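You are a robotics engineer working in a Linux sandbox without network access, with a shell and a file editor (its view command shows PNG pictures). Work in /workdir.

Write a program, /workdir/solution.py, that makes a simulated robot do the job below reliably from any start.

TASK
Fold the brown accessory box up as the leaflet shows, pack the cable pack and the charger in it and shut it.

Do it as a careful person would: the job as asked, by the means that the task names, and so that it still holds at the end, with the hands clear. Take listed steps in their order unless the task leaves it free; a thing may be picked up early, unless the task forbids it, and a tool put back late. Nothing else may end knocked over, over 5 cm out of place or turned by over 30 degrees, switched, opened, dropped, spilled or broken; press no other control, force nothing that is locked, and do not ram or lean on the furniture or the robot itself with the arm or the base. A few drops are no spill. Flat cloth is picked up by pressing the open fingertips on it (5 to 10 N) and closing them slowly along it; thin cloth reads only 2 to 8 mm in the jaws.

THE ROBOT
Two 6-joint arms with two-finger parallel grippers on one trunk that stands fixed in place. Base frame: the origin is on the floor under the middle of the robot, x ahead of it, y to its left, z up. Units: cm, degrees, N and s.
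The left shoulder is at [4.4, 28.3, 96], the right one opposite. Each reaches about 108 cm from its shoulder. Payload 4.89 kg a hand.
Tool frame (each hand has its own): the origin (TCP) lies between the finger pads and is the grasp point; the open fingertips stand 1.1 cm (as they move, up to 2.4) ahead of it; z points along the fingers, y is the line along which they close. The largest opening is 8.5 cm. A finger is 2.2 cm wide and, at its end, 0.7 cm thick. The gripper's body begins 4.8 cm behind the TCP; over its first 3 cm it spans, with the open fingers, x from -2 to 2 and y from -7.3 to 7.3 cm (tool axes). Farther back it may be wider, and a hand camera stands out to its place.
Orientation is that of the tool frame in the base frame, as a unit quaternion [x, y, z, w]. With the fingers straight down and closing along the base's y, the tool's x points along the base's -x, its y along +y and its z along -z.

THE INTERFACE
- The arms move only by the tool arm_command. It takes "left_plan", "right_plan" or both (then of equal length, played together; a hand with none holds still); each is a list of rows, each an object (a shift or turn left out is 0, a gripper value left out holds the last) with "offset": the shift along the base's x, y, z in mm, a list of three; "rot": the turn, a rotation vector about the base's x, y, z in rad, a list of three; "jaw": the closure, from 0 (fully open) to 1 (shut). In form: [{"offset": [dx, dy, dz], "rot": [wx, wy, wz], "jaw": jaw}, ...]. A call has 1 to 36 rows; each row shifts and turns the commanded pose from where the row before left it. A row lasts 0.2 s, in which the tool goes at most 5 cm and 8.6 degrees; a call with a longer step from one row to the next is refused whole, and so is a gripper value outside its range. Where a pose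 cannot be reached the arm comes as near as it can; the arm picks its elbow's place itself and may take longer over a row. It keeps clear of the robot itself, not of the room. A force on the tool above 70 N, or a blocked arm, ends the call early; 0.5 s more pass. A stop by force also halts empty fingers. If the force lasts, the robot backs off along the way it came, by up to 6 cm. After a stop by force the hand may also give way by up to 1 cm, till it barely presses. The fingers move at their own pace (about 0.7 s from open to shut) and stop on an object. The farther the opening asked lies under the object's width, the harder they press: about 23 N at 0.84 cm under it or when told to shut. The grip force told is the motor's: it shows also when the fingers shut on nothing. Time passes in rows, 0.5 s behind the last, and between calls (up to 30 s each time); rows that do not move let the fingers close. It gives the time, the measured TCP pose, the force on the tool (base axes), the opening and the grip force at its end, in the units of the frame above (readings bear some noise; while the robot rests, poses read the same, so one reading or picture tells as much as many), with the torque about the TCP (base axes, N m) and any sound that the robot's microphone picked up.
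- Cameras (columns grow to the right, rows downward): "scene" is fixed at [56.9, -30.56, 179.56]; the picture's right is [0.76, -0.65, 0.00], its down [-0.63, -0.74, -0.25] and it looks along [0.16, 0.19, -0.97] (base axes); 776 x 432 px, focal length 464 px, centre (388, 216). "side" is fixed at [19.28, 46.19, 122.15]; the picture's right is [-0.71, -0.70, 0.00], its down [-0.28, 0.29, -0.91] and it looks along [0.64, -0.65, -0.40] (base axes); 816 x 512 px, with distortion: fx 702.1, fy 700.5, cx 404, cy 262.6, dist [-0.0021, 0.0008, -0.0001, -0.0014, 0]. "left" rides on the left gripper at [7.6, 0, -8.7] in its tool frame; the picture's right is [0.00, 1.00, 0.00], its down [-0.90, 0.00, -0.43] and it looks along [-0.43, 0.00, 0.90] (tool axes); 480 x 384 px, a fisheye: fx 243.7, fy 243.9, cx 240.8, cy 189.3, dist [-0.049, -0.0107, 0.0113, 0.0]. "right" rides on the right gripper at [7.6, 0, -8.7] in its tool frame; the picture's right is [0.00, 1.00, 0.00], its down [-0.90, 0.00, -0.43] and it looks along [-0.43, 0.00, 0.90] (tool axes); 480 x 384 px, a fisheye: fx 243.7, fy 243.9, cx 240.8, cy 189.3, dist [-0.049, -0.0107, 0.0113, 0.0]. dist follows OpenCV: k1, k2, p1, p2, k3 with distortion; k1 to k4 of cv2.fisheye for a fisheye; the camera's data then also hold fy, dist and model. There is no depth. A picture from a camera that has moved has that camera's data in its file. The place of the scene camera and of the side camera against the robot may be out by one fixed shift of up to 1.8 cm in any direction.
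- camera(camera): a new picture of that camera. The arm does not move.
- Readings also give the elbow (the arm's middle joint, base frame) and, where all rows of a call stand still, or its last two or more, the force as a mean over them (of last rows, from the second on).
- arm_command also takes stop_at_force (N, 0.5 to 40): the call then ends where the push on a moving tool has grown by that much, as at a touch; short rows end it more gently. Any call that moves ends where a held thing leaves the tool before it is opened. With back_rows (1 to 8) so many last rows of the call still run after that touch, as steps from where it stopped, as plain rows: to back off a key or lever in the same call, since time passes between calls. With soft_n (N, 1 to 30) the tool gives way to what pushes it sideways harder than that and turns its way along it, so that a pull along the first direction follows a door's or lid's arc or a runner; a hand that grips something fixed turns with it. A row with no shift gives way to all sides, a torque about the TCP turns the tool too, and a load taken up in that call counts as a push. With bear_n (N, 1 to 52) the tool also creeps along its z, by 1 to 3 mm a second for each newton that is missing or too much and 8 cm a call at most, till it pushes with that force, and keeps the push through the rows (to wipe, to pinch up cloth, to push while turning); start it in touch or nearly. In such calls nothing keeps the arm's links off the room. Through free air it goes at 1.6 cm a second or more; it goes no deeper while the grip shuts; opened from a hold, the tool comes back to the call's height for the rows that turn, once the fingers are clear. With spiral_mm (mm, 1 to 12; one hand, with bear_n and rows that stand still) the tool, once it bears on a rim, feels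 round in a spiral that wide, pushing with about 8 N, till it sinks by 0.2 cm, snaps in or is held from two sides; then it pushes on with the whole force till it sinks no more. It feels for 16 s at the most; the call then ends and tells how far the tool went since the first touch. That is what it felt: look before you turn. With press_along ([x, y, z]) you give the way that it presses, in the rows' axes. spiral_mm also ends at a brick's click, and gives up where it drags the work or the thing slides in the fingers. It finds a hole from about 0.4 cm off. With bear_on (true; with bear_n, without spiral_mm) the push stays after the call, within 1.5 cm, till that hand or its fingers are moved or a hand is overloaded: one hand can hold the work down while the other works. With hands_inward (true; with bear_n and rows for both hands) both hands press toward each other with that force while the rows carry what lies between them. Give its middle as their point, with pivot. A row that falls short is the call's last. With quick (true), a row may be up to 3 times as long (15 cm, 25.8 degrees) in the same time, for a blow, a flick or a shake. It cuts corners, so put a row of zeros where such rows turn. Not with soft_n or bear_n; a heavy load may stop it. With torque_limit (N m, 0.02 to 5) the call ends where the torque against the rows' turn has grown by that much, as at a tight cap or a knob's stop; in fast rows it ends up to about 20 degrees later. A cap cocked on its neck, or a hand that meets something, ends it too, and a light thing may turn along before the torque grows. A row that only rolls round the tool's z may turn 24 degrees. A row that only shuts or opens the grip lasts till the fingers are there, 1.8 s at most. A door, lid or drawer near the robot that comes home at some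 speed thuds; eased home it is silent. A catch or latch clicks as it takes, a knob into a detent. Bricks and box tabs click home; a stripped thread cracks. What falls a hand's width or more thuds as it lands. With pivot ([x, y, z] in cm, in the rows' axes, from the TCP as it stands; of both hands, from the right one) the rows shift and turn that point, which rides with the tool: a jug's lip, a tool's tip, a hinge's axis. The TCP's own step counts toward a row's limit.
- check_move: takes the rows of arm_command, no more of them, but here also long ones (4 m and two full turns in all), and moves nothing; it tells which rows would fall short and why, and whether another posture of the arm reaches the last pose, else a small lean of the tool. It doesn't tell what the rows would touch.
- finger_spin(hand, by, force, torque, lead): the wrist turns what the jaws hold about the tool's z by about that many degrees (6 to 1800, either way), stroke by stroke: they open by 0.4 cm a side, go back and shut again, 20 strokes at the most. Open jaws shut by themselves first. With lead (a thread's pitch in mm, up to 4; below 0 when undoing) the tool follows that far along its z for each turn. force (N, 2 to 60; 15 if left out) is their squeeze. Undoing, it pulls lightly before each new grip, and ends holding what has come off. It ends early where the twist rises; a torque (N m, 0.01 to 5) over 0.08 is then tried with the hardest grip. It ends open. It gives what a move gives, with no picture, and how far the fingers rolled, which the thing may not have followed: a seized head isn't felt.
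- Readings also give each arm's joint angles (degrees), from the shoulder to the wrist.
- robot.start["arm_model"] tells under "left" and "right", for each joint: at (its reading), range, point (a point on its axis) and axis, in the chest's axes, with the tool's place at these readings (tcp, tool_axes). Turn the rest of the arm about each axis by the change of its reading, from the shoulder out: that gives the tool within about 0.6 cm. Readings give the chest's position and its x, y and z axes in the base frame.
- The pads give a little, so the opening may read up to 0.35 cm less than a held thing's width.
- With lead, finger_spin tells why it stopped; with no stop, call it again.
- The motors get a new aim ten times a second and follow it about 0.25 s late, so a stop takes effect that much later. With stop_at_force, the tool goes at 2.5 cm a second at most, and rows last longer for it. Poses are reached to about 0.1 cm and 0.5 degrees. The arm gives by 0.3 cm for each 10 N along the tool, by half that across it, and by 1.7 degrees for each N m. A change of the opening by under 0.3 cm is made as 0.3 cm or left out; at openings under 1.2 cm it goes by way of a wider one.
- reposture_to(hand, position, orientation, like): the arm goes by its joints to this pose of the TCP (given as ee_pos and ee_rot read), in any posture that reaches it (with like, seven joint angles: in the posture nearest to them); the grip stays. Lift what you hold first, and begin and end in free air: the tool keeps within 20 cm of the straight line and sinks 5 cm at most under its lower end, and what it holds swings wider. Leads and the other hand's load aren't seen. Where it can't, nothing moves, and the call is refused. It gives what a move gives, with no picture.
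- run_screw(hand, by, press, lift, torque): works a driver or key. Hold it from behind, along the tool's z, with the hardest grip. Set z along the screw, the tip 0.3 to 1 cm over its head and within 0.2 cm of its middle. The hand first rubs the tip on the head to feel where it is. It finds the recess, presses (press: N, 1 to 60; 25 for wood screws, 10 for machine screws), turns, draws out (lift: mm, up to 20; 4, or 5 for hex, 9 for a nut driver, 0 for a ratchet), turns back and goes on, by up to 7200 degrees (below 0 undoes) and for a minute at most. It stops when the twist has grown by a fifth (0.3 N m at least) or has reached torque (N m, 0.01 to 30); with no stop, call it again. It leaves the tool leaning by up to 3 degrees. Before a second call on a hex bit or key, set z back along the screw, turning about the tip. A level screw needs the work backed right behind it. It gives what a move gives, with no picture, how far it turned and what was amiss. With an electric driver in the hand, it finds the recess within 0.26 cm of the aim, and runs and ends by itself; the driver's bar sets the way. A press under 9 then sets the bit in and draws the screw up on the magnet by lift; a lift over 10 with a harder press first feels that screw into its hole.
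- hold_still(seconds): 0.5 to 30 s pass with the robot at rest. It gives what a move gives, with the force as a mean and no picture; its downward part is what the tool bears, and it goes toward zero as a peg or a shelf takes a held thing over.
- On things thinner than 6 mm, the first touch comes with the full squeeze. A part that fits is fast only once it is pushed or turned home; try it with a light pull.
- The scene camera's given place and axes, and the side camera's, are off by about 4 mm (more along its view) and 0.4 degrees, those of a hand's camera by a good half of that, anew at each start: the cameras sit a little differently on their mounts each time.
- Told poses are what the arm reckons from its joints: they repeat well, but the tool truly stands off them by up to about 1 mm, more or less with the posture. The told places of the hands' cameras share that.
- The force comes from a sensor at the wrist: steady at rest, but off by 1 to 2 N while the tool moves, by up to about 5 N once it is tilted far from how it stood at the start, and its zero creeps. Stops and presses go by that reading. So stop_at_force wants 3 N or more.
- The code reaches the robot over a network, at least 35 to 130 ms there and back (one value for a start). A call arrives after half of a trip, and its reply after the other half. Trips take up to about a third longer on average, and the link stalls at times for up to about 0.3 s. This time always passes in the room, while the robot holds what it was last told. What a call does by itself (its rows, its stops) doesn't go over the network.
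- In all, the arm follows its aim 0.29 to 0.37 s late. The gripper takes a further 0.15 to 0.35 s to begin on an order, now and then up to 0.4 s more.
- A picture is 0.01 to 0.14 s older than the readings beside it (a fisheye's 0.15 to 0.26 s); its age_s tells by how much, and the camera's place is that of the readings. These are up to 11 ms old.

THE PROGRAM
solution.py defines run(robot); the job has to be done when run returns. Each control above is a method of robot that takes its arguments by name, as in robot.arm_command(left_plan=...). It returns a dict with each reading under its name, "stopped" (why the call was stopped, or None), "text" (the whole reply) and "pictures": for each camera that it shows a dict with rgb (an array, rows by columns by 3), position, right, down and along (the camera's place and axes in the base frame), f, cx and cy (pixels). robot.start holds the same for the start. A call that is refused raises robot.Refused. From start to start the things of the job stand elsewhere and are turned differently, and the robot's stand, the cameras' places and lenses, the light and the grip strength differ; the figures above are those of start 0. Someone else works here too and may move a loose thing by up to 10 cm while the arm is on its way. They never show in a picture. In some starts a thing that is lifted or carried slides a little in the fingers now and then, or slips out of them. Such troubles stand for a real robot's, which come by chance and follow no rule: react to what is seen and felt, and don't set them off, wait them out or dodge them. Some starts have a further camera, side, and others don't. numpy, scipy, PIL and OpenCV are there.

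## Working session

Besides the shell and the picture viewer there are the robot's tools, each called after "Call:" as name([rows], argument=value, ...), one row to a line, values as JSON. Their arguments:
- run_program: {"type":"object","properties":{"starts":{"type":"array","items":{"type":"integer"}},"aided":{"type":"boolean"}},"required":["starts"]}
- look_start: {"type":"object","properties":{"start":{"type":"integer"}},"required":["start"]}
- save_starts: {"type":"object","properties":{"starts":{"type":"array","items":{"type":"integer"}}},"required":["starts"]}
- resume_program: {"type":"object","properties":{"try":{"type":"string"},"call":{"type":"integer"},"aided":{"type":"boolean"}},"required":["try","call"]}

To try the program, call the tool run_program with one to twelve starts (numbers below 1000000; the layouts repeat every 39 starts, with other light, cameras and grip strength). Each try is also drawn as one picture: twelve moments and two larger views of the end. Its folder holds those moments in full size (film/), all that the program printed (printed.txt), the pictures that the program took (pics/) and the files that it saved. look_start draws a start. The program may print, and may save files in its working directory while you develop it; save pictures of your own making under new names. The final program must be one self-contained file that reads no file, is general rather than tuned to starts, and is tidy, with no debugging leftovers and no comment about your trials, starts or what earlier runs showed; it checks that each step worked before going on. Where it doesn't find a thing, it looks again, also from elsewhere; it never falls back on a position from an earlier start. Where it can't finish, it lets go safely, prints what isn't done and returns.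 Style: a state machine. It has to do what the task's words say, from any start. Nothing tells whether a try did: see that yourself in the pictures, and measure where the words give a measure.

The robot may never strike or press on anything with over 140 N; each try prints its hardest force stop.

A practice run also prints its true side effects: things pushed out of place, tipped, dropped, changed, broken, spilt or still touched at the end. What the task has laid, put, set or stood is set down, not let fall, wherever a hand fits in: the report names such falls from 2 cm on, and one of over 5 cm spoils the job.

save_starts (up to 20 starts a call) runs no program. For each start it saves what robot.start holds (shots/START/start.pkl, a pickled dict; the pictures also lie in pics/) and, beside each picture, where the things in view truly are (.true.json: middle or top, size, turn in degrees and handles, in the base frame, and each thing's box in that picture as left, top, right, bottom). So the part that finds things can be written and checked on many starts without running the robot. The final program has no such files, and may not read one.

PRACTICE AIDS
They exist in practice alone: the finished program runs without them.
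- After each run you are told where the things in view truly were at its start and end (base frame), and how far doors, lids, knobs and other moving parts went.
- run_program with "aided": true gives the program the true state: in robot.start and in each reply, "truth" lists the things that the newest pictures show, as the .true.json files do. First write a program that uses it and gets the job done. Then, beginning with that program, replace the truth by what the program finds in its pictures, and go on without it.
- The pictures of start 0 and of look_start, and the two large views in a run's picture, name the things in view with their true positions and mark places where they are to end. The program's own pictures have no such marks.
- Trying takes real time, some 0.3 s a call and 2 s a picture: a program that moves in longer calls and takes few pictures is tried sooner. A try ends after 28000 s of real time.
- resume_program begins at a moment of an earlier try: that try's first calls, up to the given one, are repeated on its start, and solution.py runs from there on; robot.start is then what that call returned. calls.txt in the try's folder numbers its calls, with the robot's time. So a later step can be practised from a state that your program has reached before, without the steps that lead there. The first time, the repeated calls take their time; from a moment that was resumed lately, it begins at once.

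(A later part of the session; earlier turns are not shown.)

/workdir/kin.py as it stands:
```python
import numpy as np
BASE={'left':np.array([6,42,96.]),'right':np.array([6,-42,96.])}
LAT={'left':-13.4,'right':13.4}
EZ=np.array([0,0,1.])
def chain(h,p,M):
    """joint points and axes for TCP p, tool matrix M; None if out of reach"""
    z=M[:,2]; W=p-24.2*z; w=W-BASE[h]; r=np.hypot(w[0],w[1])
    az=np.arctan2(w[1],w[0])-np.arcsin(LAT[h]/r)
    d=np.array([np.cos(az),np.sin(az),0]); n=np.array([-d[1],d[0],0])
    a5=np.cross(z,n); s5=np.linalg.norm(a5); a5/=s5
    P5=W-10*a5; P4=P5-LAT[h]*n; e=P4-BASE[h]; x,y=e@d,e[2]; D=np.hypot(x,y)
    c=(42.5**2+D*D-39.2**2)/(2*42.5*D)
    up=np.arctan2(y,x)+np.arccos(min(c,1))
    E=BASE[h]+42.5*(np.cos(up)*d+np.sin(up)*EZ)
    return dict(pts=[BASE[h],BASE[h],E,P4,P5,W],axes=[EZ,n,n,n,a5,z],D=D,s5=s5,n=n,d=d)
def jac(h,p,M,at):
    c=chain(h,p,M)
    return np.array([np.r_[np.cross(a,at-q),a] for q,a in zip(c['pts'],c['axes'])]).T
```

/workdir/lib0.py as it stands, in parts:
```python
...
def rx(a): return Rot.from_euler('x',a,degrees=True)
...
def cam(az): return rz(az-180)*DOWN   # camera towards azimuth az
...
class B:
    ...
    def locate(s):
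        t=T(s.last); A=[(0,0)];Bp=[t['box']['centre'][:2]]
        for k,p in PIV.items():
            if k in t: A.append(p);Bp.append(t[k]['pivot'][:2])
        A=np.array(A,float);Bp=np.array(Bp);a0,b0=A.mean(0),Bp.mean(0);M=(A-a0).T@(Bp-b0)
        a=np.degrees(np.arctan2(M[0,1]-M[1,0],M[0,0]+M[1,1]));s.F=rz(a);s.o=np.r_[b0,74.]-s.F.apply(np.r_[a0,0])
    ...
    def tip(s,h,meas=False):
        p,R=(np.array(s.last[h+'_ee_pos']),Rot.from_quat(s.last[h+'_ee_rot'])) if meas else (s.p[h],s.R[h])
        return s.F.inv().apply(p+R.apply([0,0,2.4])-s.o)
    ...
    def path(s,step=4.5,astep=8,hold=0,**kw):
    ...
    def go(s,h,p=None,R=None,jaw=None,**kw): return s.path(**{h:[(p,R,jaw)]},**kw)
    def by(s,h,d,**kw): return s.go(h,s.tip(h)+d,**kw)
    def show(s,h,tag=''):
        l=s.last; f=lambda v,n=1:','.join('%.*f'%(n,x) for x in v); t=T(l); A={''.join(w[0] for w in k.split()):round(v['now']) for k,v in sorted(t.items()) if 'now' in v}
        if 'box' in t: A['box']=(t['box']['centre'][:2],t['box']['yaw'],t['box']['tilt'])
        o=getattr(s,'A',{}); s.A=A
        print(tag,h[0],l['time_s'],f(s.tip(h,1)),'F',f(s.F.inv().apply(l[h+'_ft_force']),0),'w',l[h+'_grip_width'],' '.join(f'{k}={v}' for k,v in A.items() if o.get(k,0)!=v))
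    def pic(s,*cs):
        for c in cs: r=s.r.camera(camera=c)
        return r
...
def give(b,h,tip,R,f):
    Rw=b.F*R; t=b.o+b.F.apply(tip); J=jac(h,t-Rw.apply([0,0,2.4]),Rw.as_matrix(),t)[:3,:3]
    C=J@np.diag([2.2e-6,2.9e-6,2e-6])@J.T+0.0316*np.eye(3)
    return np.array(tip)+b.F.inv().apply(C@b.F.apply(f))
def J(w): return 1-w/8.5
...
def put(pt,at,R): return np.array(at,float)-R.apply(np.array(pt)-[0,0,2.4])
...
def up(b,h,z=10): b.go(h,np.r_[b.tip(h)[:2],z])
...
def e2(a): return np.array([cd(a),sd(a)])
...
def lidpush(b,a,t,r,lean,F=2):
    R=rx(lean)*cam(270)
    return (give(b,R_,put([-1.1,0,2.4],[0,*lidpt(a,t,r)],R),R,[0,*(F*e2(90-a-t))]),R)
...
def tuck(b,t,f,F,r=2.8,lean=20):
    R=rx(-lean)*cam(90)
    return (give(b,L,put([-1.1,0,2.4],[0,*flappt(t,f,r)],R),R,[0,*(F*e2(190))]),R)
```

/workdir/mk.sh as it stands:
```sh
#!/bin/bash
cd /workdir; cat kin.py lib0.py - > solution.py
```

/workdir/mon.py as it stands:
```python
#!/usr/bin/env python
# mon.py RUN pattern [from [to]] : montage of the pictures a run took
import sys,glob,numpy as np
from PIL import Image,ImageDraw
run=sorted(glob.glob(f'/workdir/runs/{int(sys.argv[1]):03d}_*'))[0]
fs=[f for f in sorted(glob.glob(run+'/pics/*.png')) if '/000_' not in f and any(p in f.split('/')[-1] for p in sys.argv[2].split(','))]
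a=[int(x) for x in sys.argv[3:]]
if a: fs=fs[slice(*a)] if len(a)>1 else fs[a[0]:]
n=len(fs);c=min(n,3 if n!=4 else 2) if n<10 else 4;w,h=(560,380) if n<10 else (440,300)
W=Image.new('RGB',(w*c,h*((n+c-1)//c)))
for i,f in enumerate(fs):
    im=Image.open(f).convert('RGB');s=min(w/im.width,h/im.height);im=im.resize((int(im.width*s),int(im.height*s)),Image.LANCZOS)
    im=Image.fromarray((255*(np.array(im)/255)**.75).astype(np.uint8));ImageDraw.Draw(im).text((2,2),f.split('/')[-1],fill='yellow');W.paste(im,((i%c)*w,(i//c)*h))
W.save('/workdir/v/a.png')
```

View /workdir/v/a.png

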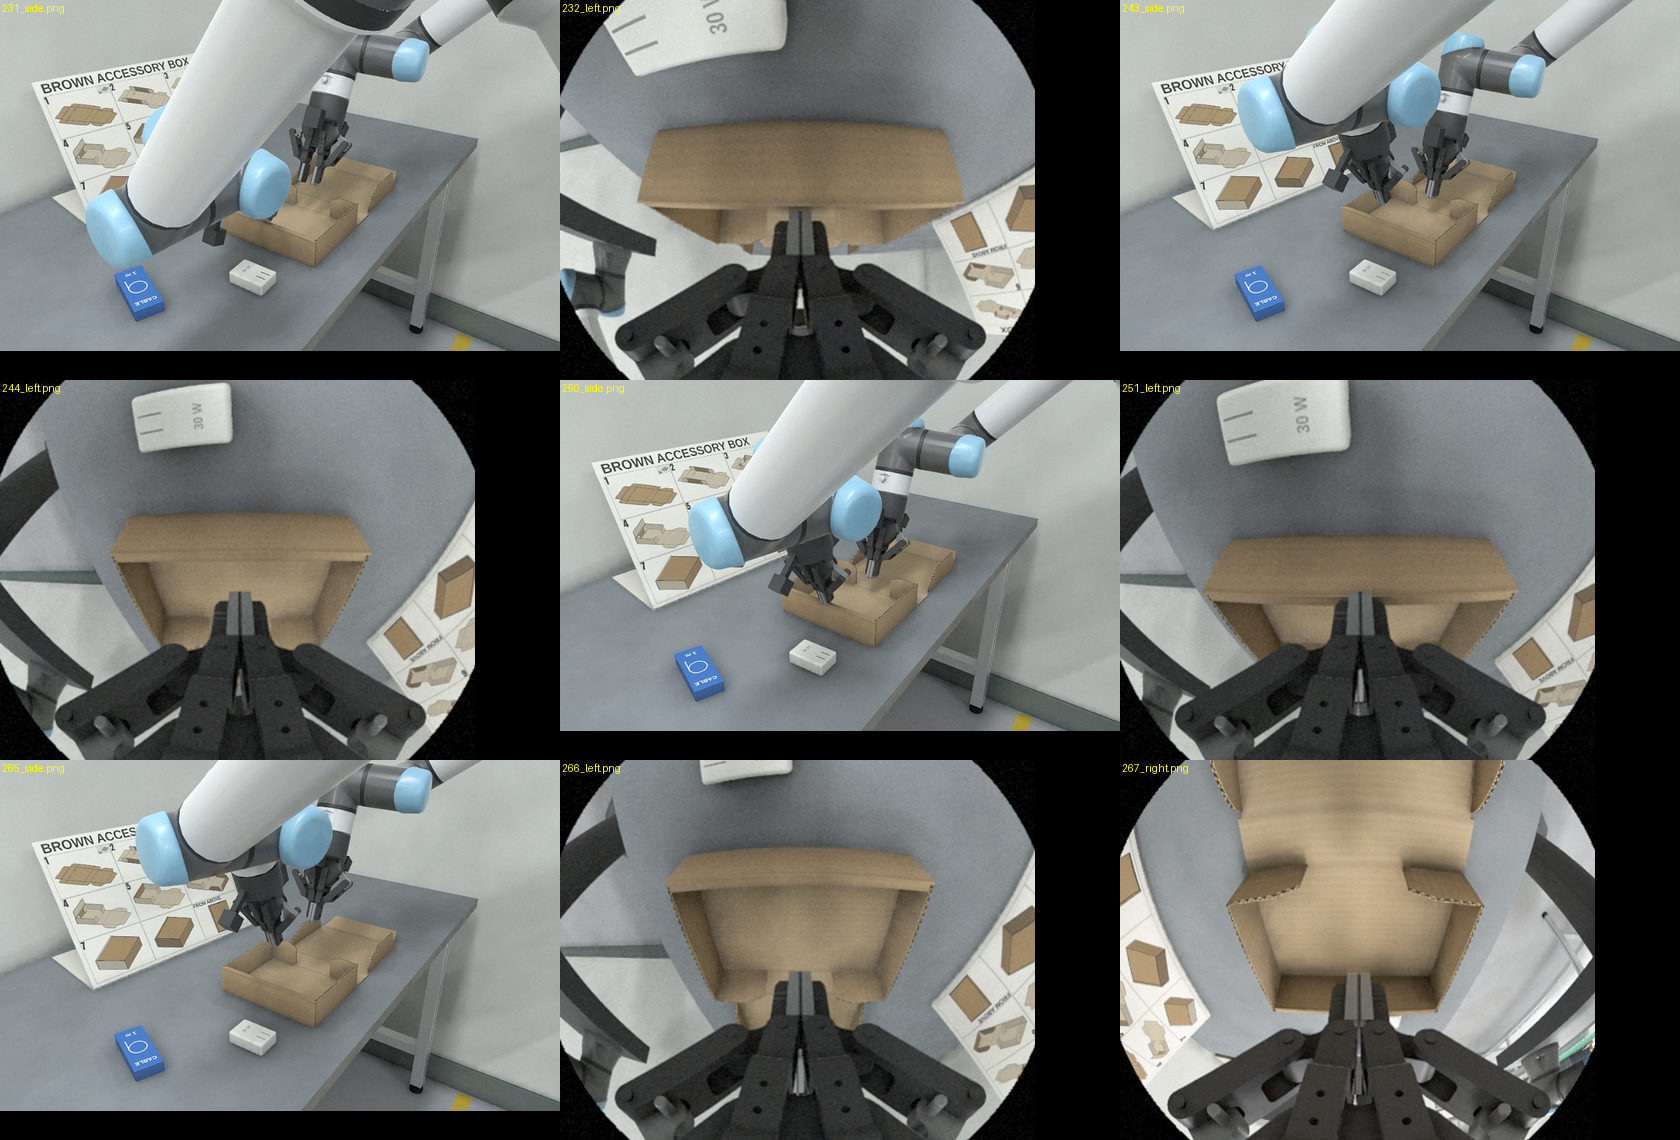

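```bash
cd /workdir && grep -n "371.2" runs/031_start19/calls.txt; cat >> lib0.py <<'E'
def polar(b,a,r,lean):
    R=rx(lean)*cam(270); return (put([-1.1,0,2.4],[0,*(np.array([-8.15,.15])+r*e2(180-a))],R),R)
def lidlift2(b):
    p,R=polar(b,5,24,35); b.path(right=[(p+[0,-2,8],R,J(2)),(p,)])
    b.path(right=[polar(b,a,20.9,35) for a in(5,10,17,24,31,38,45)],step=1); b.show(R_)
    b.path(right=[polar(b,a,r,40) for a,r in((35,20.9),(27,21.5),(20,23),(6,23))],step=1.5); b.show(R_)
    b.path(right=[polar(b,a,r,l) for a,r,l in((6,19.2,40),(15,19,40),(25,18.8,40),(35,18.6,40),(45,18.5,38),(55,18.5,36),(65,18.5,35),(75,18.5,35))],step=1.2); b.show(R_)
E
./mk.sh <<'E'
def run(robot):
    b=B(robot); b.last=dict(b.last,truth=b.pic('scene')['truth']); b.locate(); b.show(L)
    lidlift2(b)
    for a,t,r,lean in((80,12,13.3,35),(80,12,4.5,38),(90,10,4.5,35),(90,25,4.5,30),(90,40,4.5,25),(90,52,4.5,25)):
        b.path(right=[lidpush(b,a,t,r,lean,20/r)],step=.8); b.show(R_,(a,t))
    b.pic('side','left')
    b.by(L,[0,0,1.2]); b.go(L,[0,15,9]); b.show(L)
    p,R=tuck(b,42,68,0); b.path(left=[([0,15,p[2]],R),(p,R)]); b.show(L)
    b.path(left=[tuck(b,t,68,0) for t in(48,54,58)],step=.5); b.show(L)
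    b.path(left=[tuck(b,63,72,1)],step=.5); b.show(L)
    R=rx(20)*cam(270)
    b.by(R_,[0,-.5,1]); b.go(R_,put([1.1,0,2.4],[0,-7.9,7],R),R,1,hold=2); b.by(R_,[0,0,-2.5],stop_at_force=5,step=.3); b.show(R_); b.go(R_,give(b,R_,b.tip(R_),R,[0,3,-20])); b.show(R_)
    b.pic('side','left')
    for t,f,F in((65,82,3),(67,92,5),(69,103,7),(73,103,7),(77,102,7)):
        b.path(left=[tuck(b,t,f,F)],step=.3); b.show(L,(t,f))
    b.pic('side','left')
    b.by(L,[0,1.5,0],step=.3); b.show(L,'rel'); up(b,L,12); b.go(L,[0,5,12]); b.show(L)
    for z in (8,7,6.5,6): b.go(L,[0,5,z],step=.4); b.show(L)
    robot.hold_still(seconds=6); up(b,L,12); b.show(L); up(b,R_,12); b.show(R_); b.last=robot.hold_still(seconds=20); b.show(R_); b.pic('side','left','right')
E
```

```text
171:171 371.2 s arm_command
```

Call:
resume_program(try="runs/031_start19", call=171, aided=true)

```text
start 19: the program ran to its end; ended at 457 s after 45 calls; force stops 0; side effects: none; picture: runs/032_start19/film.png
truly, at the start (base frame, cm): brown accessory box middle [67.8, -17.6, 74.1], turned -178.0 degrees; cable pack middle [75.3, 26.3, 75.0], turned 67.0 degrees; brown accessory box inside top [67.8, -17.7, 74.3], turned -178.0 degrees; charger middle [62.7, 13.4, 75.1], turned 91.0 degrees; brown accessory box lid middle [68.5, -38.7, 74.1], turned to 0.0 degrees (shut 90.0, open 0.0); brown accessory box back wall middle [68.2, -28.4, 74.1], turned to -0.0 degrees (shut 90.0, open 0.0); brown accessory box lid flap middle [68.9, -48.5, 74.1], turned to 0.0 degrees (shut 90.0, open 0.0); brown accessory box right lid wing middle [56.8, -39.4, 74.1], turned to 0.0 degrees (shut 90.0, open 0.0); brown accessory box left lid wing middle [80.3, -38.6, 74.1], turned to 0.0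 degrees (shut 90.0, open 0.0); brown accessory box right back ear middle [55.4, -28.8, 74.1], turned to 0.0 degrees (shut 90.0, open 0.0); brown accessory box left back ear middle [80.9, -27.8, 74.1], turned to 0.0 degrees (shut 90.0, open 0.0); brown accessory box right side middle [54.9, -18.0, 74.1], turned to 0.0 degrees (shut 90.0, open 0.0); brown accessory box left side middle [80.6, -17.1, 74.1], turned to 0.0 degrees (shut 90.0, open 0.0); brown accessory box inner wall middle [67.1, -0.8, 74.1], turned to -0.0 degrees (shut 90.0, open 0.0); brown accessory box wall top middle [67.2, -3.8, 74.1], turned to -0.0 degrees (shut 90.0, open 0.0); brown accessory box front wall middle [67.3, -6.7, 74.1], turned to -0.0 degrees (shut 90.0, open 0.0)
truly, at the end (base frame, cm): brown accessory box middle [66.5, -3.8, 74.1], turned 180.0 degrees; cable pack middle [75.3, 26.3, 75.0], turned 67.0 degrees; brown accessory box inside top [66.5, -3.9, 74.3], turned 180.0 degrees; charger middle [62.7, 13.4, 75.1], turned 91.0 degrees; brown accessory box wall top middle [66.6, 4.1, 79.4], turned to 91.6 degrees (shut 90.0, open 0.0); brown accessory box inner wall middle [66.5, 3.7, 76.8], turned to 87.6 degrees (shut 90.0, open 0.0); brown accessory box front wall middle [66.6, 4.4, 76.8], turned to 89.5 degrees (shut 90.0, open 0.0); brown accessory box right back ear middle [59.3, -11.6, 76.7], turned to 88.0 degrees (shut 90.0, open 0.0); brown accessory box left back ear middle [73.7, -11.9, 76.8], turned to 84.8 degrees (shut 90.0, open 0.0); brown accessory box back wall middle [66.4, -14.6, 74.4], turned to 4.9 degrees (shut 90.0, open 0.0); brown accessory box right side middle [56.4, -3.7, 76.8], turned to 91.3 degrees (shut 90.0, open 0.0); brown accessory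 box left side middle [76.7, -3.8, 76.8], turned to 90.0 degrees (shut 90.0, open 0.0); brown accessory box lid middle [66.4, -24.8, 75.4], turned to 0.9 degrees (shut 90.0, open 0.0); brown accessory box right lid wing middle [56.8, -24.9, 77.4], turned to 94.0 degrees (shut 90.0, open 0.0); brown accessory box left lid wing middle [75.9, -25.0, 77.4], turned to 95.1 degrees (shut 90.0, open 0.0); brown accessory box lid flap middle [66.3, -33.1, 78.3], turned to 67.6 degrees (shut 90.0, open 0.0)
truly, parts that move: brown accessory box lid turns from 90 (shut) to 0 (open) degrees: 0 at the start, -1.6 to 15.6 on the way, 0.9 at the end; brown accessory box back wall turns from 90 (shut) to 0 (open) degrees: -0 at the start, -0 to 25.3 on the way, 4.9 at the end; brown accessory box lid flap turns from 90 (shut) to 0 (open) degrees: 0 at the start, 0 to 125.1 on the way, 67.6 at the end; brown accessory box right lid wing turns from 90 (shut) to 0 (open) degrees: 0 at the start, 0 to 94 on the way, 94 at the end; brown accessory box left lid wing turns from 90 (shut) to 0 (open) degrees: 0 at the start, 0 to 95.1 on the way, 95.1 at the end; brown accessory box right back ear turns from 90 (shut) to 0 (open) degrees: 0 at the start, 0 to 88 on the way, 88 at the end; brown accessory box left back ear turns from 90 (shut) to 0 (open) degrees: 0 at the start, 0 to 84.8 on the way, 84.8 at the end; brown accessory box right side turns from 90 (shut) to 0 (open) degrees: 0 at the start, 0 to 91.3 on the way, 91.3 at the end
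 l 371.2 0.0,7.0,6.3 F -2,1,26 w 0.0 fw=90 iw=88 lbe=85 llw=95 ls=90 lf=65 rbe=88 rlw=94 rs=91 wt=91 box=([66.5, -3.8], 180.0, 0)
 r 378.2 -0.1,-23.9,14.3 F 1,-1,-0 w 1.99 bw=25 l=16 lf=86 box=([66.5, -3.8], 180.0, 1)
 r 381.5 0.1,-32.7,2.6 F -2,-17,19 w 2.07 bw=1 l=-2 lf=47 wt=92 box=([66.5, -3.8], 180.0, 0)
 r 387.1 -0.0,-13.9,17.4 F 1,1,-1 w 1.99 bw=5 l=1 lf=68
(80, 12) r 388.9 -0.0,-9.7,18.1 F 1,0,-0 w 1.99 
(80, 12) r 392.0 -0.0,-9.7,9.2 F 2,1,-0 w 1.99 
(90, 10) r 393.2 -0.1,-8.3,9.3 F 2,0,-0 w 1.99 
(90, 25) r 394.3 -0.0,-7.2,9.0 F 1,1,-0 w 1.99 
(90, 40) r 395.3 0.0,-6.3,8.4 F 1,0,-0 w 1.99 
(90, 52) r 396.4 -0.0,-5.6,7.8 F 1,0,0 w 1.99 
 l 398.6 -0.1,15.0,9.1 F 0,0,1 w 0.0 
 l 400.4 -0.1,5.8,15.7 F 0,0,0 w 0.0 
 l 403.2 -0.1,8.3,11.8 F -0,0,1 w 0.0 
 l 404.7 -0.1,8.6,10.2 F 0,0,1 w 0.0 
 r 409.5 -0.0,-6.9,4.8 F 1,1,1 w 0.0 
 r 410.3 -0.1,-6.7,3.9 F 0,1,0 w 0.0 
(65, 82) l 411.9 -0.0,8.4,9.4 F 0,1,1 w 0.0 
(67, 92) l 413.1 -0.0,8.0,8.5 F 0,0,1 w 0.0 
(69, 103) l 414.4 -0.1,7.5,7.9 F 1,0,1 w 0.0 
(73, 103) l 415.8 -0.0,7.7,6.8 F -0,0,1 w 0.0 
(77, 102) l 417.2 -0.1,7.8,5.8 F -0,0,1 w 0.0 
rel l 419.2 -0.1,9.3,5.8 F 0,1,0 w 0.0 
 l 421.1 -0.1,5.1,12.0 F 0,0,0 w 0.0 
 l 423.7 -0.0,5.0,8.1 F 0,0,1 w 0.0 
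 l 424.9 -0.1,5.1,7.1 F -0,0,0 w 0.0 
 l 426.0 -0.1,5.1,6.6 F 0,0,1 w 0.0 
 l 427.0 -0.1,5.0,6.1 F 0,0,1 w 0.0 
 l 434.6 -0.1,5.1,12.1 F 0,1,-0 w 0.0 
 r 435.8 -0.1,-6.8,12.1 F 1,0,-0 w 0.0 
 r 456.4 -0.1,-6.8,12.0 F 1,0,-0 w 0.0
```

```bash
cd /workdir && python mon.py 32 side,left,right
```

```text
(no output)
```

View /workdir/v/a.png

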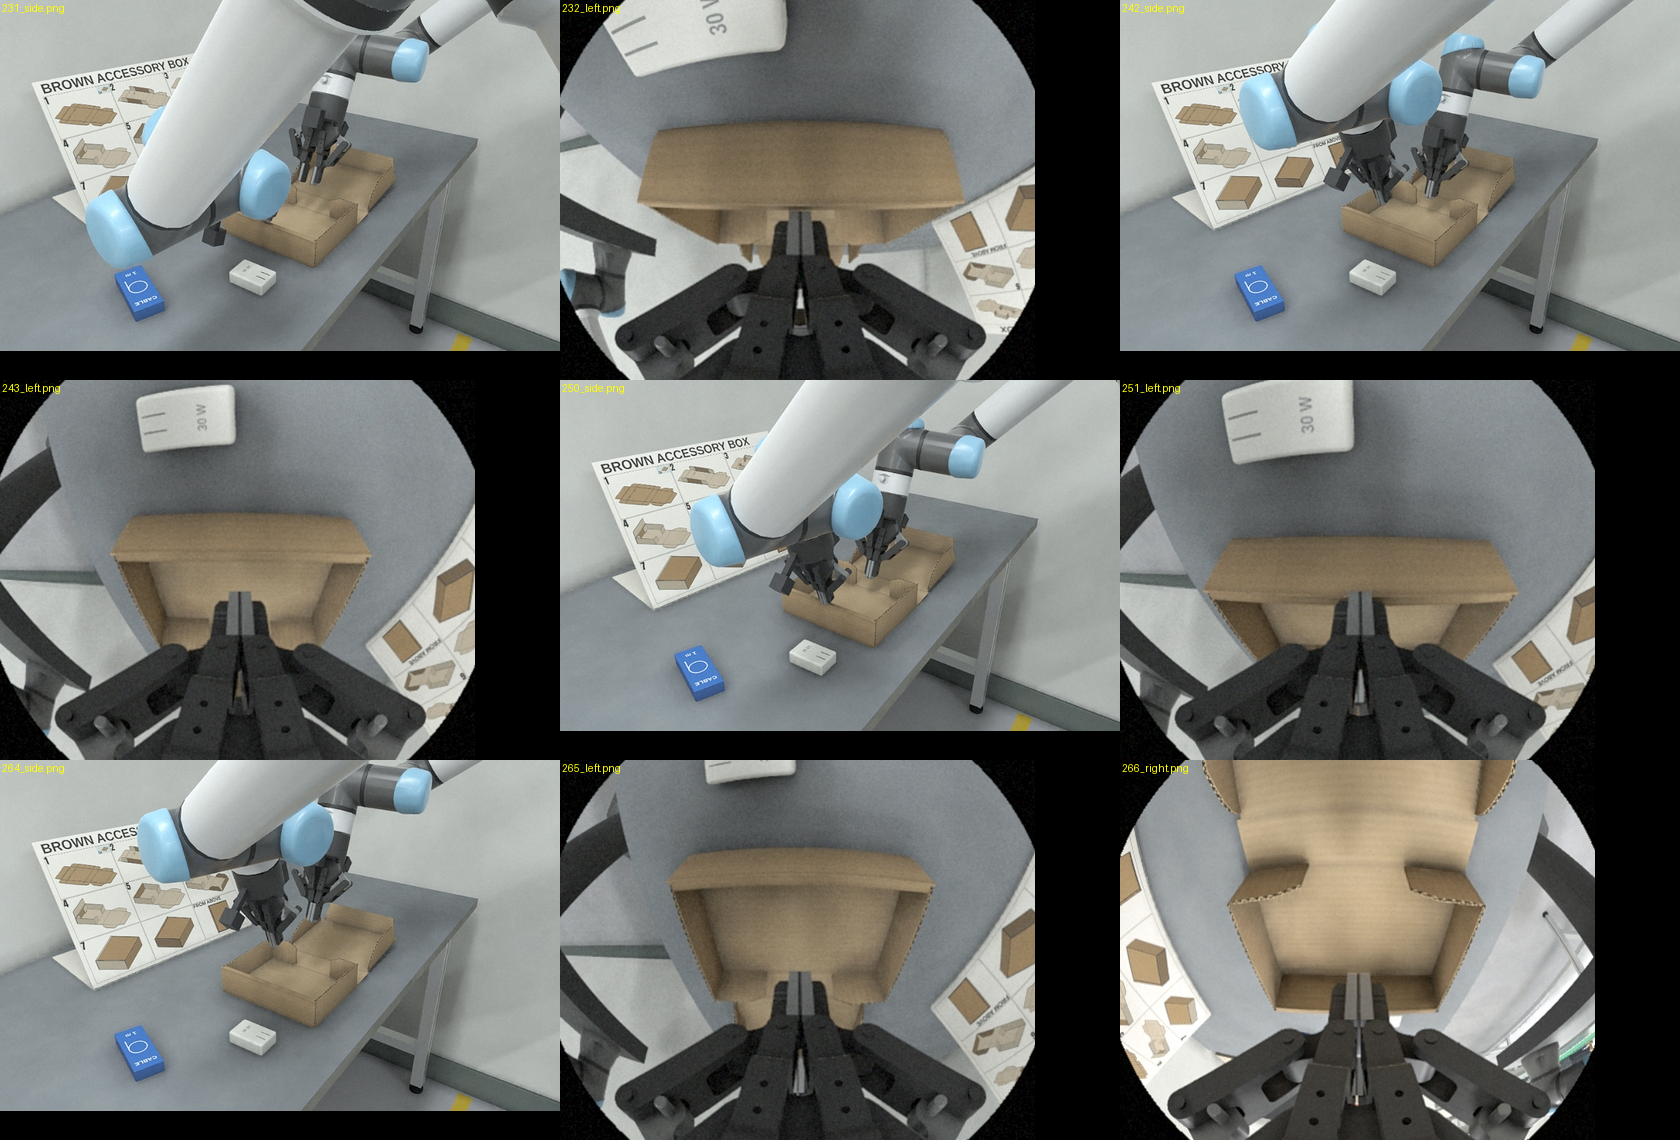

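```bash
cd /workdir && python - <<'E'
s=open('lib0.py').read()
i=s.index('def lidlift2')
s=s[:i]+'''def lidlift2(b):
    p,R=polar(b,5,24,35); b.path(right=[(p+[0,-2,8],R,J(2)),(p,)])
    b.path(right=[polar(b,a,20.9,35) for a in(5,10,17,24,31,38,45,52,59,66,73,80,87,93)],step=1.3); b.show(R_)
    b.path(right=[polar(b,a,r,35) for a,r in((85,20.9),(75,20.9),(65,21),(60,22),(58,26))],step=1.5); b.show(R_)
    b.path(right=[polar(b,a,r,40) for a,r in((40,26),(18,25))]); b.show(R_)
    b.path(right=[polar(b,a,r,l) for a,r,l in((18,18.5,40),(25,18.5,40),(35,18.5,40),(45,18.5,38),(55,18.5,36),(65,18.5,35),(75,18.5,35))],step=1.5); b.show(R_)
'''
open('lib0.py','w').write(s)
r=open('solution.py').read(); r=r[r.index('def run'):]
open('solution.py','w').write(open('kin.py').read()+s+r)
E
```

```text
(no output)
```

Call:
resume_program(try="runs/031_start19", call=171, aided=true)

```text
start 19: the program ran to its end; ended at 463 s after 48 calls; force stops 2, the hardest at 78 N; side effects: ab box lid is still touched; picture: runs/033_start19/film.png
truly, at the start (base frame, cm): brown accessory box middle [67.8, -17.6, 74.1], turned -178.0 degrees; cable pack middle [75.3, 26.3, 75.0], turned 67.0 degrees; brown accessory box inside top [67.8, -17.7, 74.3], turned -178.0 degrees; charger middle [62.7, 13.4, 75.1], turned 91.0 degrees; brown accessory box lid middle [68.5, -38.7, 74.1], turned to 0.0 degrees (shut 90.0, open 0.0); brown accessory box back wall middle [68.2, -28.4, 74.1], turned to -0.0 degrees (shut 90.0, open 0.0); brown accessory box lid flap middle [68.9, -48.5, 74.1], turned to 0.0 degrees (shut 90.0, open 0.0); brown accessory box right lid wing middle [56.8, -39.4, 74.1], turned to 0.0 degrees (shut 90.0, open 0.0); brown accessory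 box left lid wing middle [80.3, -38.6, 74.1], turned to 0.0 degrees (shut 90.0, open 0.0); brown accessory box right back ear middle [55.4, -28.8, 74.1], turned to 0.0 degrees (shut 90.0, open 0.0); brown accessory box left back ear middle [80.9, -27.8, 74.1], turned to 0.0 degrees (shut 90.0, open 0.0); brown accessory box right side middle [54.9, -18.0, 74.1], turned to 0.0 degrees (shut 90.0, open 0.0); brown accessory box left side middle [80.6, -17.1, 74.1], turned to 0.0 degrees (shut 90.0, open 0.0); brown accessory box inner wall middle [67.1, -0.8, 74.1], turned to -0.0 degrees (shut 90.0, open 0.0); brown accessory box wall top middle [67.2, -3.8, 74.1], turned to -0.0 degrees (shut 90.0, open 0.0); brown accessory box front wall middle [67.3, -6.7, 74.1], turned to -0.0 degrees (shut 90.0, open 0.0)
truly, at the end (base frame, cm): brown accessory box middle [66.5, -3.7, 74.2], turned 180.0 degrees; cable pack middle [75.3, 26.3, 75.0], turned 67.0 degrees; brown accessory box inside top [66.5, -3.8, 74.3], turned 180.0 degrees; charger middle [62.7, 13.4, 75.1], turned 91.0 degrees; brown accessory box lid flap middle [66.6, 3.6, 83.7], turned to 65.6 degrees (shut 90.0, open 0.0); brown accessory box lid middle [66.5, -5.1, 82.4], turned to 71.4 degrees (shut 90.0, open 0.0); brown accessory box wall top middle [66.6, 4.2, 79.4], turned to 95.0 degrees (shut 90.0, open 0.0); brown accessory box back wall middle [66.4, -12.0, 76.8], turned to 86.2 degrees (shut 90.0, open 0.0); brown accessory box inner wall middle [66.6, 3.8, 76.8], turned to 84.3 degrees (shut 90.0, open 0.0); brown accessory box front wall middle [66.6, 4.5, 76.8], turned to 89.5 degrees (shut 90.0, open 0.0); brown accessory box left lid wing middle [76.0, -4.1, 80.6], turned to 94.5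 degrees (shut 90.0, open 0.0); brown accessory box right lid wing middle [56.9, -3.9, 80.6], turned to 93.6 degrees (shut 90.0, open 0.0); brown accessory box left side middle [76.7, -3.7, 76.8], turned to 89.8 degrees (shut 90.0, open 0.0); brown accessory box right side middle [56.4, -3.6, 76.8], turned to 91.2 degrees (shut 90.0, open 0.0); leaflet middle [103.6, -3.6, 87.3], turned -99.0 degrees
truly, parts that move: brown accessory box lid turns from 90 (shut) to 0 (open) degrees: 0 at the start, 0 to 77.9 on the way, 71.4 at the end; brown accessory box back wall turns from 90 (shut) to 0 (open) degrees: -0 at the start, -0 to 90.5 on the way, 86.2 at the end; brown accessory box lid flap turns from 90 (shut) to 0 (open) degrees: 0 at the start, 0 to 94.2 on the way, 65.6 at the end; brown accessory box right lid wing turns from 90 (shut) to 0 (open) degrees: 0 at the start, 0 to 94 on the way, 93.6 at the end; brown accessory box left lid wing turns from 90 (shut) to 0 (open) degrees: 0 at the start, 0 to 95.1 on the way, 94.5 at the end; brown accessory box right back ear turns from 90 (shut) to 0 (open) degrees: 0 at the start, 0 to 90 on the way, 89.5 at the end; brown accessory box left back ear turns from 90 (shut) to 0 (open) degrees: 0 at the start, 0 to 90.1 on the way, 89.4 at the end; brown accessory box right side turns from 90 (shut) to 0 (open) degrees: 0 at the start, 0 to 91.3 on the way, 91.2 at the end
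,7.0,6.3 F -2,1,26 w 0.0 fw=90 iw=88 lbe=85 llw=95 ls=90 lf=65 rbe=88 rlw=94 rs=91 wt=91 box=([66.5, -3.8], 180.0, 0)
 r 379.8 0.1,-7.9,20.4 F 1,-0,0 w 1.99 bw=48 lbe=87 l=41 lf=87 wt=92
 r 383.9 -0.0,-22.8,21.6 F 1,1,-1 w 1.99 bw=13 lbe=85 l=13 lf=65
 r 385.5 0.0,-32.7,7.1 F 2,0,-0 w 1.99 
 r 390.6 -0.0,-13.8,17.3 F 1,-1,-1 w 1.99 bw=50 lbe=87 l=34 box=([66.5, -3.8], 180.0, 1)
(80, 12) r 392.4 -0.0,-9.5,18.0 F 2,-0,-0 w 1.99 bw=62 lbe=88 l=35 rbe=89 box=([66.5, -3.8], 180.0, 2)
(80, 12) r 395.4 -0.0,-9.7,9.2 F 2,-1,1 w 1.99 bw=71 l=34 box=([66.5, -3.8], 180.0, 0)
(90, 10) r 396.7 -0.0,-8.2,9.3 F 2,-1,0 w 1.99 bw=81 lbe=89 l=31
(90, 25) r 397.7 0.0,-7.1,9.0 F 2,-1,1 w 1.99 bw=89 lbe=90 l=30 rbe=90
(90, 40) r 398.7 -0.0,-6.2,8.5 F 1,-2,1 w 1.99 bw=90 l=41
(90, 52) r 399.8 -0.0,-5.6,7.8 F 2,-3,2 w 1.99 l=52
 l 401.8 -0.1,15.0,9.1 F -0,1,0 w 0.0 l=53 box=([66.5, -3.7], 180.0, 0)
 l 403.6 -0.1,5.8,15.7 F 0,0,0 w 0.0 
 l 406.5 -0.1,8.3,11.8 F 1,-0,1 w 0.0 l=57 lf=69
 l 407.9 -0.1,8.6,10.2 F -0,1,2 w 0.0 l=62 lf=74
 r 411.9 0.0,-6.8,6.4 F 1,0,0 w 0.0 l=64 lf=68
 r 412.8 -0.0,-6.7,6.0 F 0,0,11 w 0.0 l=70 lf=66
(65, 82) l 414.3 -0.1,8.4,9.4 F 0,2,1 w 0.0 
(67, 92) l 415.6 -0.0,8.1,8.6 F -1,4,2 w 0.0 bw=89 l=74 lf=83
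(69, 103) l 416.8 0.0,7.8,8.3 F -5,12,13 w 0.0 bw=86 lbe=89 l=77
(73, 103) l 418.3 0.2,8.1,7.6 F -1,14,18 w 0.0 iw=87 lf=85
(77, 102) l 419.7 0.2,8.3,6.9 F 1,19,24 w 0.0 fw=91
rel l 421.7 -0.1,9.2,5.7 F 1,1,0 w 0.0 bw=89 fw=90 iw=88 lbe=90 l=74 lf=94
 l 423.7 -0.0,5.0,12.0 F -1,1,1 w 0.0 
 l 426.3 0.1,4.8,10.0 F -9,-3,42 w 0.0 bw=86 fw=89 iw=84 lbe=89 l=78 lf=90 wt=95
 l 427.7 0.0,4.8,10.0 F -11,-2,60 w 0.0 
  >> stops so far: 1, the hardest at 73 N | stopped in row 2 (left hand): the force on the tool passed its limit at 73 N (the readings are from after the stop); the commanded pose is now the measured one
  >> stops so far: 1, the hardest at 73 N
 l 429.9 0.2,4.8,10.1 F -1,2,8 w 0.0 bw=87 fw=90 l=77 lf=91
  >> stops so far: 2, the hardest at 78 N | stopped in row 11 (left hand): the force on the tool passed its limit at 78 N (the readings are from after the stop); the commanded pose is now the measured one
  >> stops so far: 2, the hardest at 78 N
 l 433.3 0.3,4.9,10.1 F -0,2,5 w 0.0 bw=88 lbe=90 llw=94 l=76 lf=93
  >> stops so far: 2, the hardest at 78 N
 l 440.7 0.3,4.8,11.7 F 0,0,-0 w 0.0 bw=89 l=75 lf=94
  >> stops so far: 2, the hardest at 78 N
 r 441.7 -0.1,-6.6,11.9 F 1,0,0 w 0.0 bw=86 lbe=89 l=71 lf=66
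 r 462.3 -0.1,-6.6,11.9 F 1,1,0 w 0.0
```

```bash
cd /workdir && grep -n "407.9" runs/033_start19/calls.txt; ./mk.sh <<'E'
def run(robot):
    b=B(robot); b.last=dict(b.last,truth=b.pic('scene')['truth']); b.locate(); b.show(L)
    R=rx(5)*cam(270)
    b.by(R_,[0,-.5,1]); b.go(R_,[0,-10.5,8],R); b.go(R_,[0,-10.5,3.5]); b.go(R_,[0,-9.4,3.5],step=.5); b.show(R_)
    for t,f,F in((65,82,3),(67,92,5),(68,103,6),(73,103,6),(77,102,6)):
        b.path(left=[tuck(b,t,f,F)],step=.3); b.show(L,(t,f))
    b.pic('side','left')
    b.by(L,[0,1.5,0],step=.3); b.show(L,'rel'); up(b,L,12); b.go(L,[0,5,12]); b.show(L)
    for z in (9,8,7,6.5,6): b.go(L,[0,5,z],step=.4,stop_at_force=15); b.show(L)
    robot.hold_still(seconds=6); up(b,L,12); b.show(L); b.by(R_,[0,-2,0]); up(b,R_,12); b.show(R_); b.last=robot.hold_still(seconds=20); b.show(R_); b.pic('side','left','right')
E
```

```text
190:190 407.9 s arm_command
```

Call:
resume_program(try="runs/033_start19", call=190, aided=true)

```text
start 19: the program ran to its end; ended at 461 s after 28 calls; force stops 0; side effects: none; picture: runs/034_start19/film.png
truly, at the start (base frame, cm): brown accessory box middle [67.8, -17.6, 74.1], turned -178.0 degrees; cable pack middle [75.3, 26.3, 75.0], turned 67.0 degrees; brown accessory box inside top [67.8, -17.7, 74.3], turned -178.0 degrees; charger middle [62.7, 13.4, 75.1], turned 91.0 degrees; brown accessory box lid middle [68.5, -38.7, 74.1], turned to 0.0 degrees (shut 90.0, open 0.0); brown accessory box back wall middle [68.2, -28.4, 74.1], turned to -0.0 degrees (shut 90.0, open 0.0); brown accessory box lid flap middle [68.9, -48.5, 74.1], turned to 0.0 degrees (shut 90.0, open 0.0); brown accessory box right lid wing middle [56.8, -39.4, 74.1], turned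 to 0.0 degrees (shut 90.0, open 0.0); brown accessory box left lid wing middle [80.3, -38.6, 74.1], turned to 0.0 degrees (shut 90.0, open 0.0); brown accessory box right back ear middle [55.4, -28.8, 74.1], turned to 0.0 degrees (shut 90.0, open 0.0); brown accessory box left back ear middle [80.9, -27.8, 74.1], turned to 0.0 degrees (shut 90.0, open 0.0); brown accessory box right side middle [54.9, -18.0, 74.1], turned to 0.0 degrees (shut 90.0, open 0.0); brown accessory box left side middle [80.6, -17.1, 74.1], turned to 0.0 degrees (shut 90.0, open 0.0); brown accessory box inner wall middle [67.1, -0.8, 74.1], turned to -0.0 degrees (shut 90.0, open 0.0); brown accessory box wall top middle [67.2, -3.8, 74.1], turned to -0.0 degrees (shut 90.0, open 0.0); brown accessory box front wall middle [67.3, -6.7, 74.1], turned to -0.0 degrees (shut 90.0, open 0.0)
truly, at the end (base frame, cm): brown accessory box middle [66.5, -1.0, 74.1], turned 180.0 degrees; cable pack middle [75.3, 26.3, 75.0], turned 67.0 degrees; brown accessory box inside top [66.5, -1.2, 74.3], turned 180.0 degrees; charger middle [62.7, 13.4, 75.1], turned 91.0 degrees; brown accessory box lid middle [66.5, -12.6, 85.8], turned to 41.2 degrees (shut 90.0, open 0.0); brown accessory box lid flap middle [66.5, -10.4, 94.4], turned to 65.7 degrees (shut 90.0, open 0.0); brown accessory box wall top middle [66.6, 6.8, 79.4], turned to 91.7 degrees (shut 90.0, open 0.0); brown accessory box left lid wing middle [76.0, -10.6, 86.2], turned to 95.0 degrees (shut 90.0, open 0.0); brown accessory box right lid wing middle [56.9, -10.5, 86.2], turned to 93.9 degrees (shut 90.0, open 0.0); brown accessory box inner wall middle [66.6, 6.4, 76.8], turned to 87.5 degrees (shut 90.0, open 0.0); brown accessory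 box front wall middle [66.6, 7.1, 76.8], turned to 89.5 degrees (shut 90.0, open 0.0); brown accessory box back wall middle [66.5, -10.9, 76.2], turned to 49.4 degrees (shut 90.0, open 0.0); brown accessory box left back ear middle [73.7, -9.0, 76.8], turned to 87.0 degrees (shut 90.0, open 0.0); brown accessory box right back ear middle [59.3, -8.9, 76.7], turned to 88.2 degrees (shut 90.0, open 0.0); brown accessory box right side middle [56.4, -1.0, 76.8], turned to 91.3 degrees (shut 90.0, open 0.0); brown accessory box left side middle [76.7, -1.1, 76.8], turned to 89.8 degrees (shut 90.0, open 0.0)
truly, parts that move: brown accessory box lid turns from 90 (shut) to 0 (open) degrees: 0 at the start, 0 to 74.7 on the way, 41.2 at the end; brown accessory box back wall turns from 90 (shut) to 0 (open) degrees: -0 at the start, -0 to 90.5 on the way, 49.4 at the end; brown accessory box lid flap turns from 90 (shut) to 0 (open) degrees: 0 at the start, 0 to 105.3 on the way, 65.7 at the end; brown accessory box right lid wing turns from 90 (shut) to 0 (open) degrees: 0 at the start, 0 to 94 on the way, 93.9 at the end; brown accessory box left lid wing turns from 90 (shut) to 0 (open) degrees: 0 at the start, 0 to 95.1 on the way, 95 at the end; brown accessory box right back ear turns from 90 (shut) to 0 (open) degrees: 0 at the start, 0 to 90 on the way, 88.2 at the end; brown accessory box left back ear turns from 90 (shut) to 0 (open) degrees: 0 at the start, 0 to 90.1 on the way, 87 at the end; brown accessory box right side turns from 90 (shut) to 0 (open) degrees: 0 at the start, 0 to 91.3 on the way, 91.3 at the end
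 l 407.9 -0.1,8.5,10.3 F -0,1,2 w 0.0 bw=90 fw=90 lbe=90 llw=95 ls=90 l=62 lf=74 rbe=90 rlw=94 rs=91 wt=92 box=([66.5, -3.7], 180.0, 0)
 r 412.4 0.0,-9.4,3.5 F -0,-2,0 w 1.99 l=60 lf=77
(65, 82) l 413.9 -0.0,8.3,9.2 F 0,2,2 w 0.0 l=63 lf=87
(67, 92) l 415.1 -0.0,8.0,8.4 F 0,2,2 w 0.0 l=64 lf=96
(68, 103) l 416.3 -0.0,7.5,8.0 F -1,3,2 w 0.0 l=66 lf=105 box=([66.6, -3.7], 180.0, 0)
(73, 103) l 418.0 -0.0,7.7,6.6 F 0,2,1 w 0.0 l=71
(77, 102) l 419.4 -0.0,7.8,5.7 F 0,2,3 w 0.0 l=75
rel l 421.4 -0.1,9.3,5.6 F 0,1,1 w 0.0 bw=89 iw=88 l=73 lf=84 box=([66.5, -3.6], 180.0, 0)
 l 423.6 -0.1,5.0,11.9 F -0,1,1 w 0.0 bw=62 l=45 lf=66 rbe=89 box=([66.5, -1.0], 180.0, 0)
 l 425.9 -0.0,5.0,8.9 F -0,0,1 w 0.0 
 l 427.1 0.0,5.0,7.9 F 0,0,0 w 0.0 
 l 428.3 0.0,5.0,6.9 F 0,0,1 w 0.0 
 l 429.4 0.0,5.0,6.4 F 0,1,0 w 0.0 
 l 430.4 -0.0,5.0,5.9 F 0,1,1 w 0.0 
 l 438.0 -0.0,5.0,11.8 F 1,1,1 w 0.0 
 r 439.9 0.0,-11.4,12.0 F 1,-0,0 w 1.99 bw=49 l=41 rbe=88
 r 460.4 0.0,-11.4,12.0 F 1,0,0 w 1.99
```

```bash
cd /workdir && grep -n "403.6" runs/033_start19/calls.txt; ./mk.sh <<'E'
def run(robot):
    b=B(robot); b.last=dict(b.last,truth=b.pic('scene')['truth']); b.locate(); b.show(L)
    b.path(left=[tuck(b,t,68,0) for t in(48,52)],step=.5); b.show(L)
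    for t,f,F in((56,75,1),(60,87,2),(64,98,3),(68,103,3),(73,103,3),(77,102,3)):
        b.path(left=[tuck(b,t,f,F)],right=[lidpush(b,90,t+1,4.5,20,4)],step=.3); b.show(L,(t,f)); b.show(R_)
    b.path(right=[lidpush(b,90,80,4.5,20,6)],left=[(b.tip(L)+[0,1.5,0],)],step=.3); b.show(R_,'rel')
    for t in(85,90,91): b.path(right=[lidpush(b,90,t,4.5,20,10)],step=.3); b.show(R_,t)
    b.last=robot.hold_still(seconds=6); b.show(R_)
    for i in range(3): b.by(R_,[0,0,.2]); b.show(R_)
    up(b,R_,12); b.show(R_); b.last=robot.hold_still(seconds=20); b.show(R_); b.pic('side','left','right')
E
```

```text
188:188 403.6 s arm_command
```

Call:
resume_program(try="runs/033_start19", call=188, aided=true)

```text
start 19: the program ran to its end; ended at 451 s after 21 calls; force stops 0; side effects: none; picture: runs/035_start19/film.png
truly, at the start (base frame, cm): brown accessory box middle [67.8, -17.6, 74.1], turned -178.0 degrees; cable pack middle [75.3, 26.3, 75.0], turned 67.0 degrees; brown accessory box inside top [67.8, -17.7, 74.3], turned -178.0 degrees; charger middle [62.7, 13.4, 75.1], turned 91.0 degrees; brown accessory box lid middle [68.5, -38.7, 74.1], turned to 0.0 degrees (shut 90.0, open 0.0); brown accessory box back wall middle [68.2, -28.4, 74.1], turned to -0.0 degrees (shut 90.0, open 0.0); brown accessory box lid flap middle [68.9, -48.5, 74.1], turned to 0.0 degrees (shut 90.0, open 0.0); brown accessory box right lid wing middle [56.8, -39.4, 74.1], turned to 0.0 degrees (shut 90.0, open 0.0); brown accessory box left lid wing middle [80.3, -38.6, 74.1], turned to 0.0 degrees (shut 90.0, open 0.0); brown accessory box right back ear middle [55.4, -28.8, 74.1], turned to 0.0 degrees (shut 90.0, open 0.0); brown accessory box left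 back ear middle [80.9, -27.8, 74.1], turned to 0.0 degrees (shut 90.0, open 0.0); brown accessory box right side middle [54.9, -18.0, 74.1], turned to 0.0 degrees (shut 90.0, open 0.0); brown accessory box left side middle [80.6, -17.1, 74.1], turned to 0.0 degrees (shut 90.0, open 0.0); brown accessory box inner wall middle [67.1, -0.8, 74.1], turned to -0.0 degrees (shut 90.0, open 0.0); brown accessory box wall top middle [67.2, -3.8, 74.1], turned to -0.0 degrees (shut 90.0, open 0.0); brown accessory box front wall middle [67.3, -6.7, 74.1], turned to -0.0 degrees (shut 90.0, open 0.0)
truly, at the end (base frame, cm): cable pack middle [75.3, 26.3, 75.0], turned 67.0 degrees; charger middle [62.7, 13.4, 75.1], turned 91.0 degrees; brown accessory box wall top middle [66.6, 4.2, 79.4], turned to 91.7 degrees (shut 90.0, open 0.0); brown accessory box front wall middle [66.6, 4.5, 76.8], turned to 89.5 degrees (shut 90.0, open 0.0); brown accessory box inner wall middle [66.6, 3.8, 76.8], turned to 87.5 degrees (shut 90.0, open 0.0); brown accessory box lid middle [66.6, -4.4, 79.2], turned to 93.9 degrees (shut 90.0, open 0.0); brown accessory box back wall middle [66.5, -11.9, 76.8], turned to 87.7 degrees (shut 90.0, open 0.0); brown accessory box right lid wing middle [57.0, -4.1, 77.2], turned to 93.9 degrees (shut 90.0, open 0.0); brown accessory box left side middle [76.7, -3.7, 76.8], turned to 89.8 degrees (shut 90.0, open 0.0); brown accessory box right side middle [56.5, -3.6, 76.8], turned to 91.3 degrees (shut 90.0, open 0.0); leaflet middle [103.6, -3.6, 87.3], turned -99.0 degrees
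truly, parts that move: brown accessory box lid turns from 90 (shut) to 0 (open) degrees: 0 at the start, 0 to 93.9 on the way, 93.9 at the end; brown accessory box back wall turns from 90 (shut) to 0 (open) degrees: -0 at the start, -0 to 90.5 on the way, 87.7 at the end; brown accessory box lid flap turns from 90 (shut) to 0 (open) degrees: 0 at the start, 0 to 99.4 on the way, 85.9 at the end; brown accessory box right lid wing turns from 90 (shut) to 0 (open) degrees: 0 at the start, 0 to 94 on the way, 93.9 at the end; brown accessory box left lid wing turns from 90 (shut) to 0 (open) degrees: 0 at the start, 0 to 95.1 on the way, 95 at the end; brown accessory box right back ear turns from 90 (shut) to 0 (open) degrees: 0 at the start, 0 to 90 on the way, 89.5 at the end; brown accessory box left back ear turns from 90 (shut) to 0 (open) degrees: 0 at the start, 0 to 90.1 on the way, 89.5 at the end; brown accessory box right side turns from 90 (shut) to 0 (open) degrees: 0 at the start, 0 to 91.3 on the way, 91.3 at the end
 l 403.6 -0.2,5.7,15.7 F 0,0,0 w 0.0 bw=90 fw=90 lbe=90 llw=95 ls=90 l=53 lf=65 rbe=90 rlw=94 rs=91 wt=92 box=([66.5, -3.7], 180.0, 0)
 l 405.7 0.1,7.5,13.2 F -0,0,1 w 0.0 
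(56, 75) l 407.4 0.0,7.8,11.9 F 0,1,2 w 0.0 l=57 lf=71 box=([66.5, -3.6], 180.0, 0)
 r 407.4 0.0,-5.4,7.6 F 1,-0,1 w 1.99 
(60, 87) l 409.0 0.0,7.8,10.5 F -0,2,1 w 0.0 bw=89 l=63 lf=82 box=([66.5, -3.7], 180.0, 0)
 r 409.0 0.0,-5.3,7.4 F 0,0,1 w 1.99 
(64, 98) l 410.6 0.1,7.6,9.1 F 1,3,1 w 0.0 l=68 lf=94
 r 410.6 -0.0,-5.1,7.1 F -1,-2,3 w 1.99 
(68, 103) l 412.1 0.0,7.6,8.1 F 1,3,1 w 0.0 bw=88 l=72 lf=99
 r 412.1 0.0,-5.0,6.8 F 1,-2,2 w 1.99 
(73, 103) l 413.7 0.1,7.8,6.7 F 0,2,1 w 0.0 l=78
 r 413.7 0.0,-4.9,6.6 F -0,-2,4 w 1.99 
(77, 102) l 415.1 0.1,7.9,5.7 F 2,3,1 w 0.0 l=82 lf=98
 r 415.1 0.0,-4.8,6.4 F -2,-2,8 w 1.99 
rel r 417.0 0.0,-4.7,5.9 F 0,0,4 w 1.99 l=91 lf=88
85 r 418.0 0.0,-4.7,5.8 F 1,-1,13 w 1.99 bw=89 l=94 lf=86
90 r 419.0 0.1,-4.7,5.8 F -1,-1,22 w 2.03 
91 r 419.9 0.1,-4.7,5.8 F -1,-2,22 w 2.03 box=([66.6, -3.7], 180.0, 0)
 r 426.4 0.1,-4.7,5.8 F -1,-2,22 w 2.03 
 r 427.5 0.1,-4.7,5.8 F -1,-1,20 w 2.03 
 r 428.4 0.1,-4.7,5.8 F -0,-1,16 w 1.99 
 r 429.2 0.0,-4.7,5.8 F 1,-1,12 w 1.99 
 r 430.2 -0.0,-4.7,12.1 F 1,1,0 w 1.99 bw=88
 r 450.8 -0.0,-4.7,12.1 F 1,1,-0 w 1.99
```

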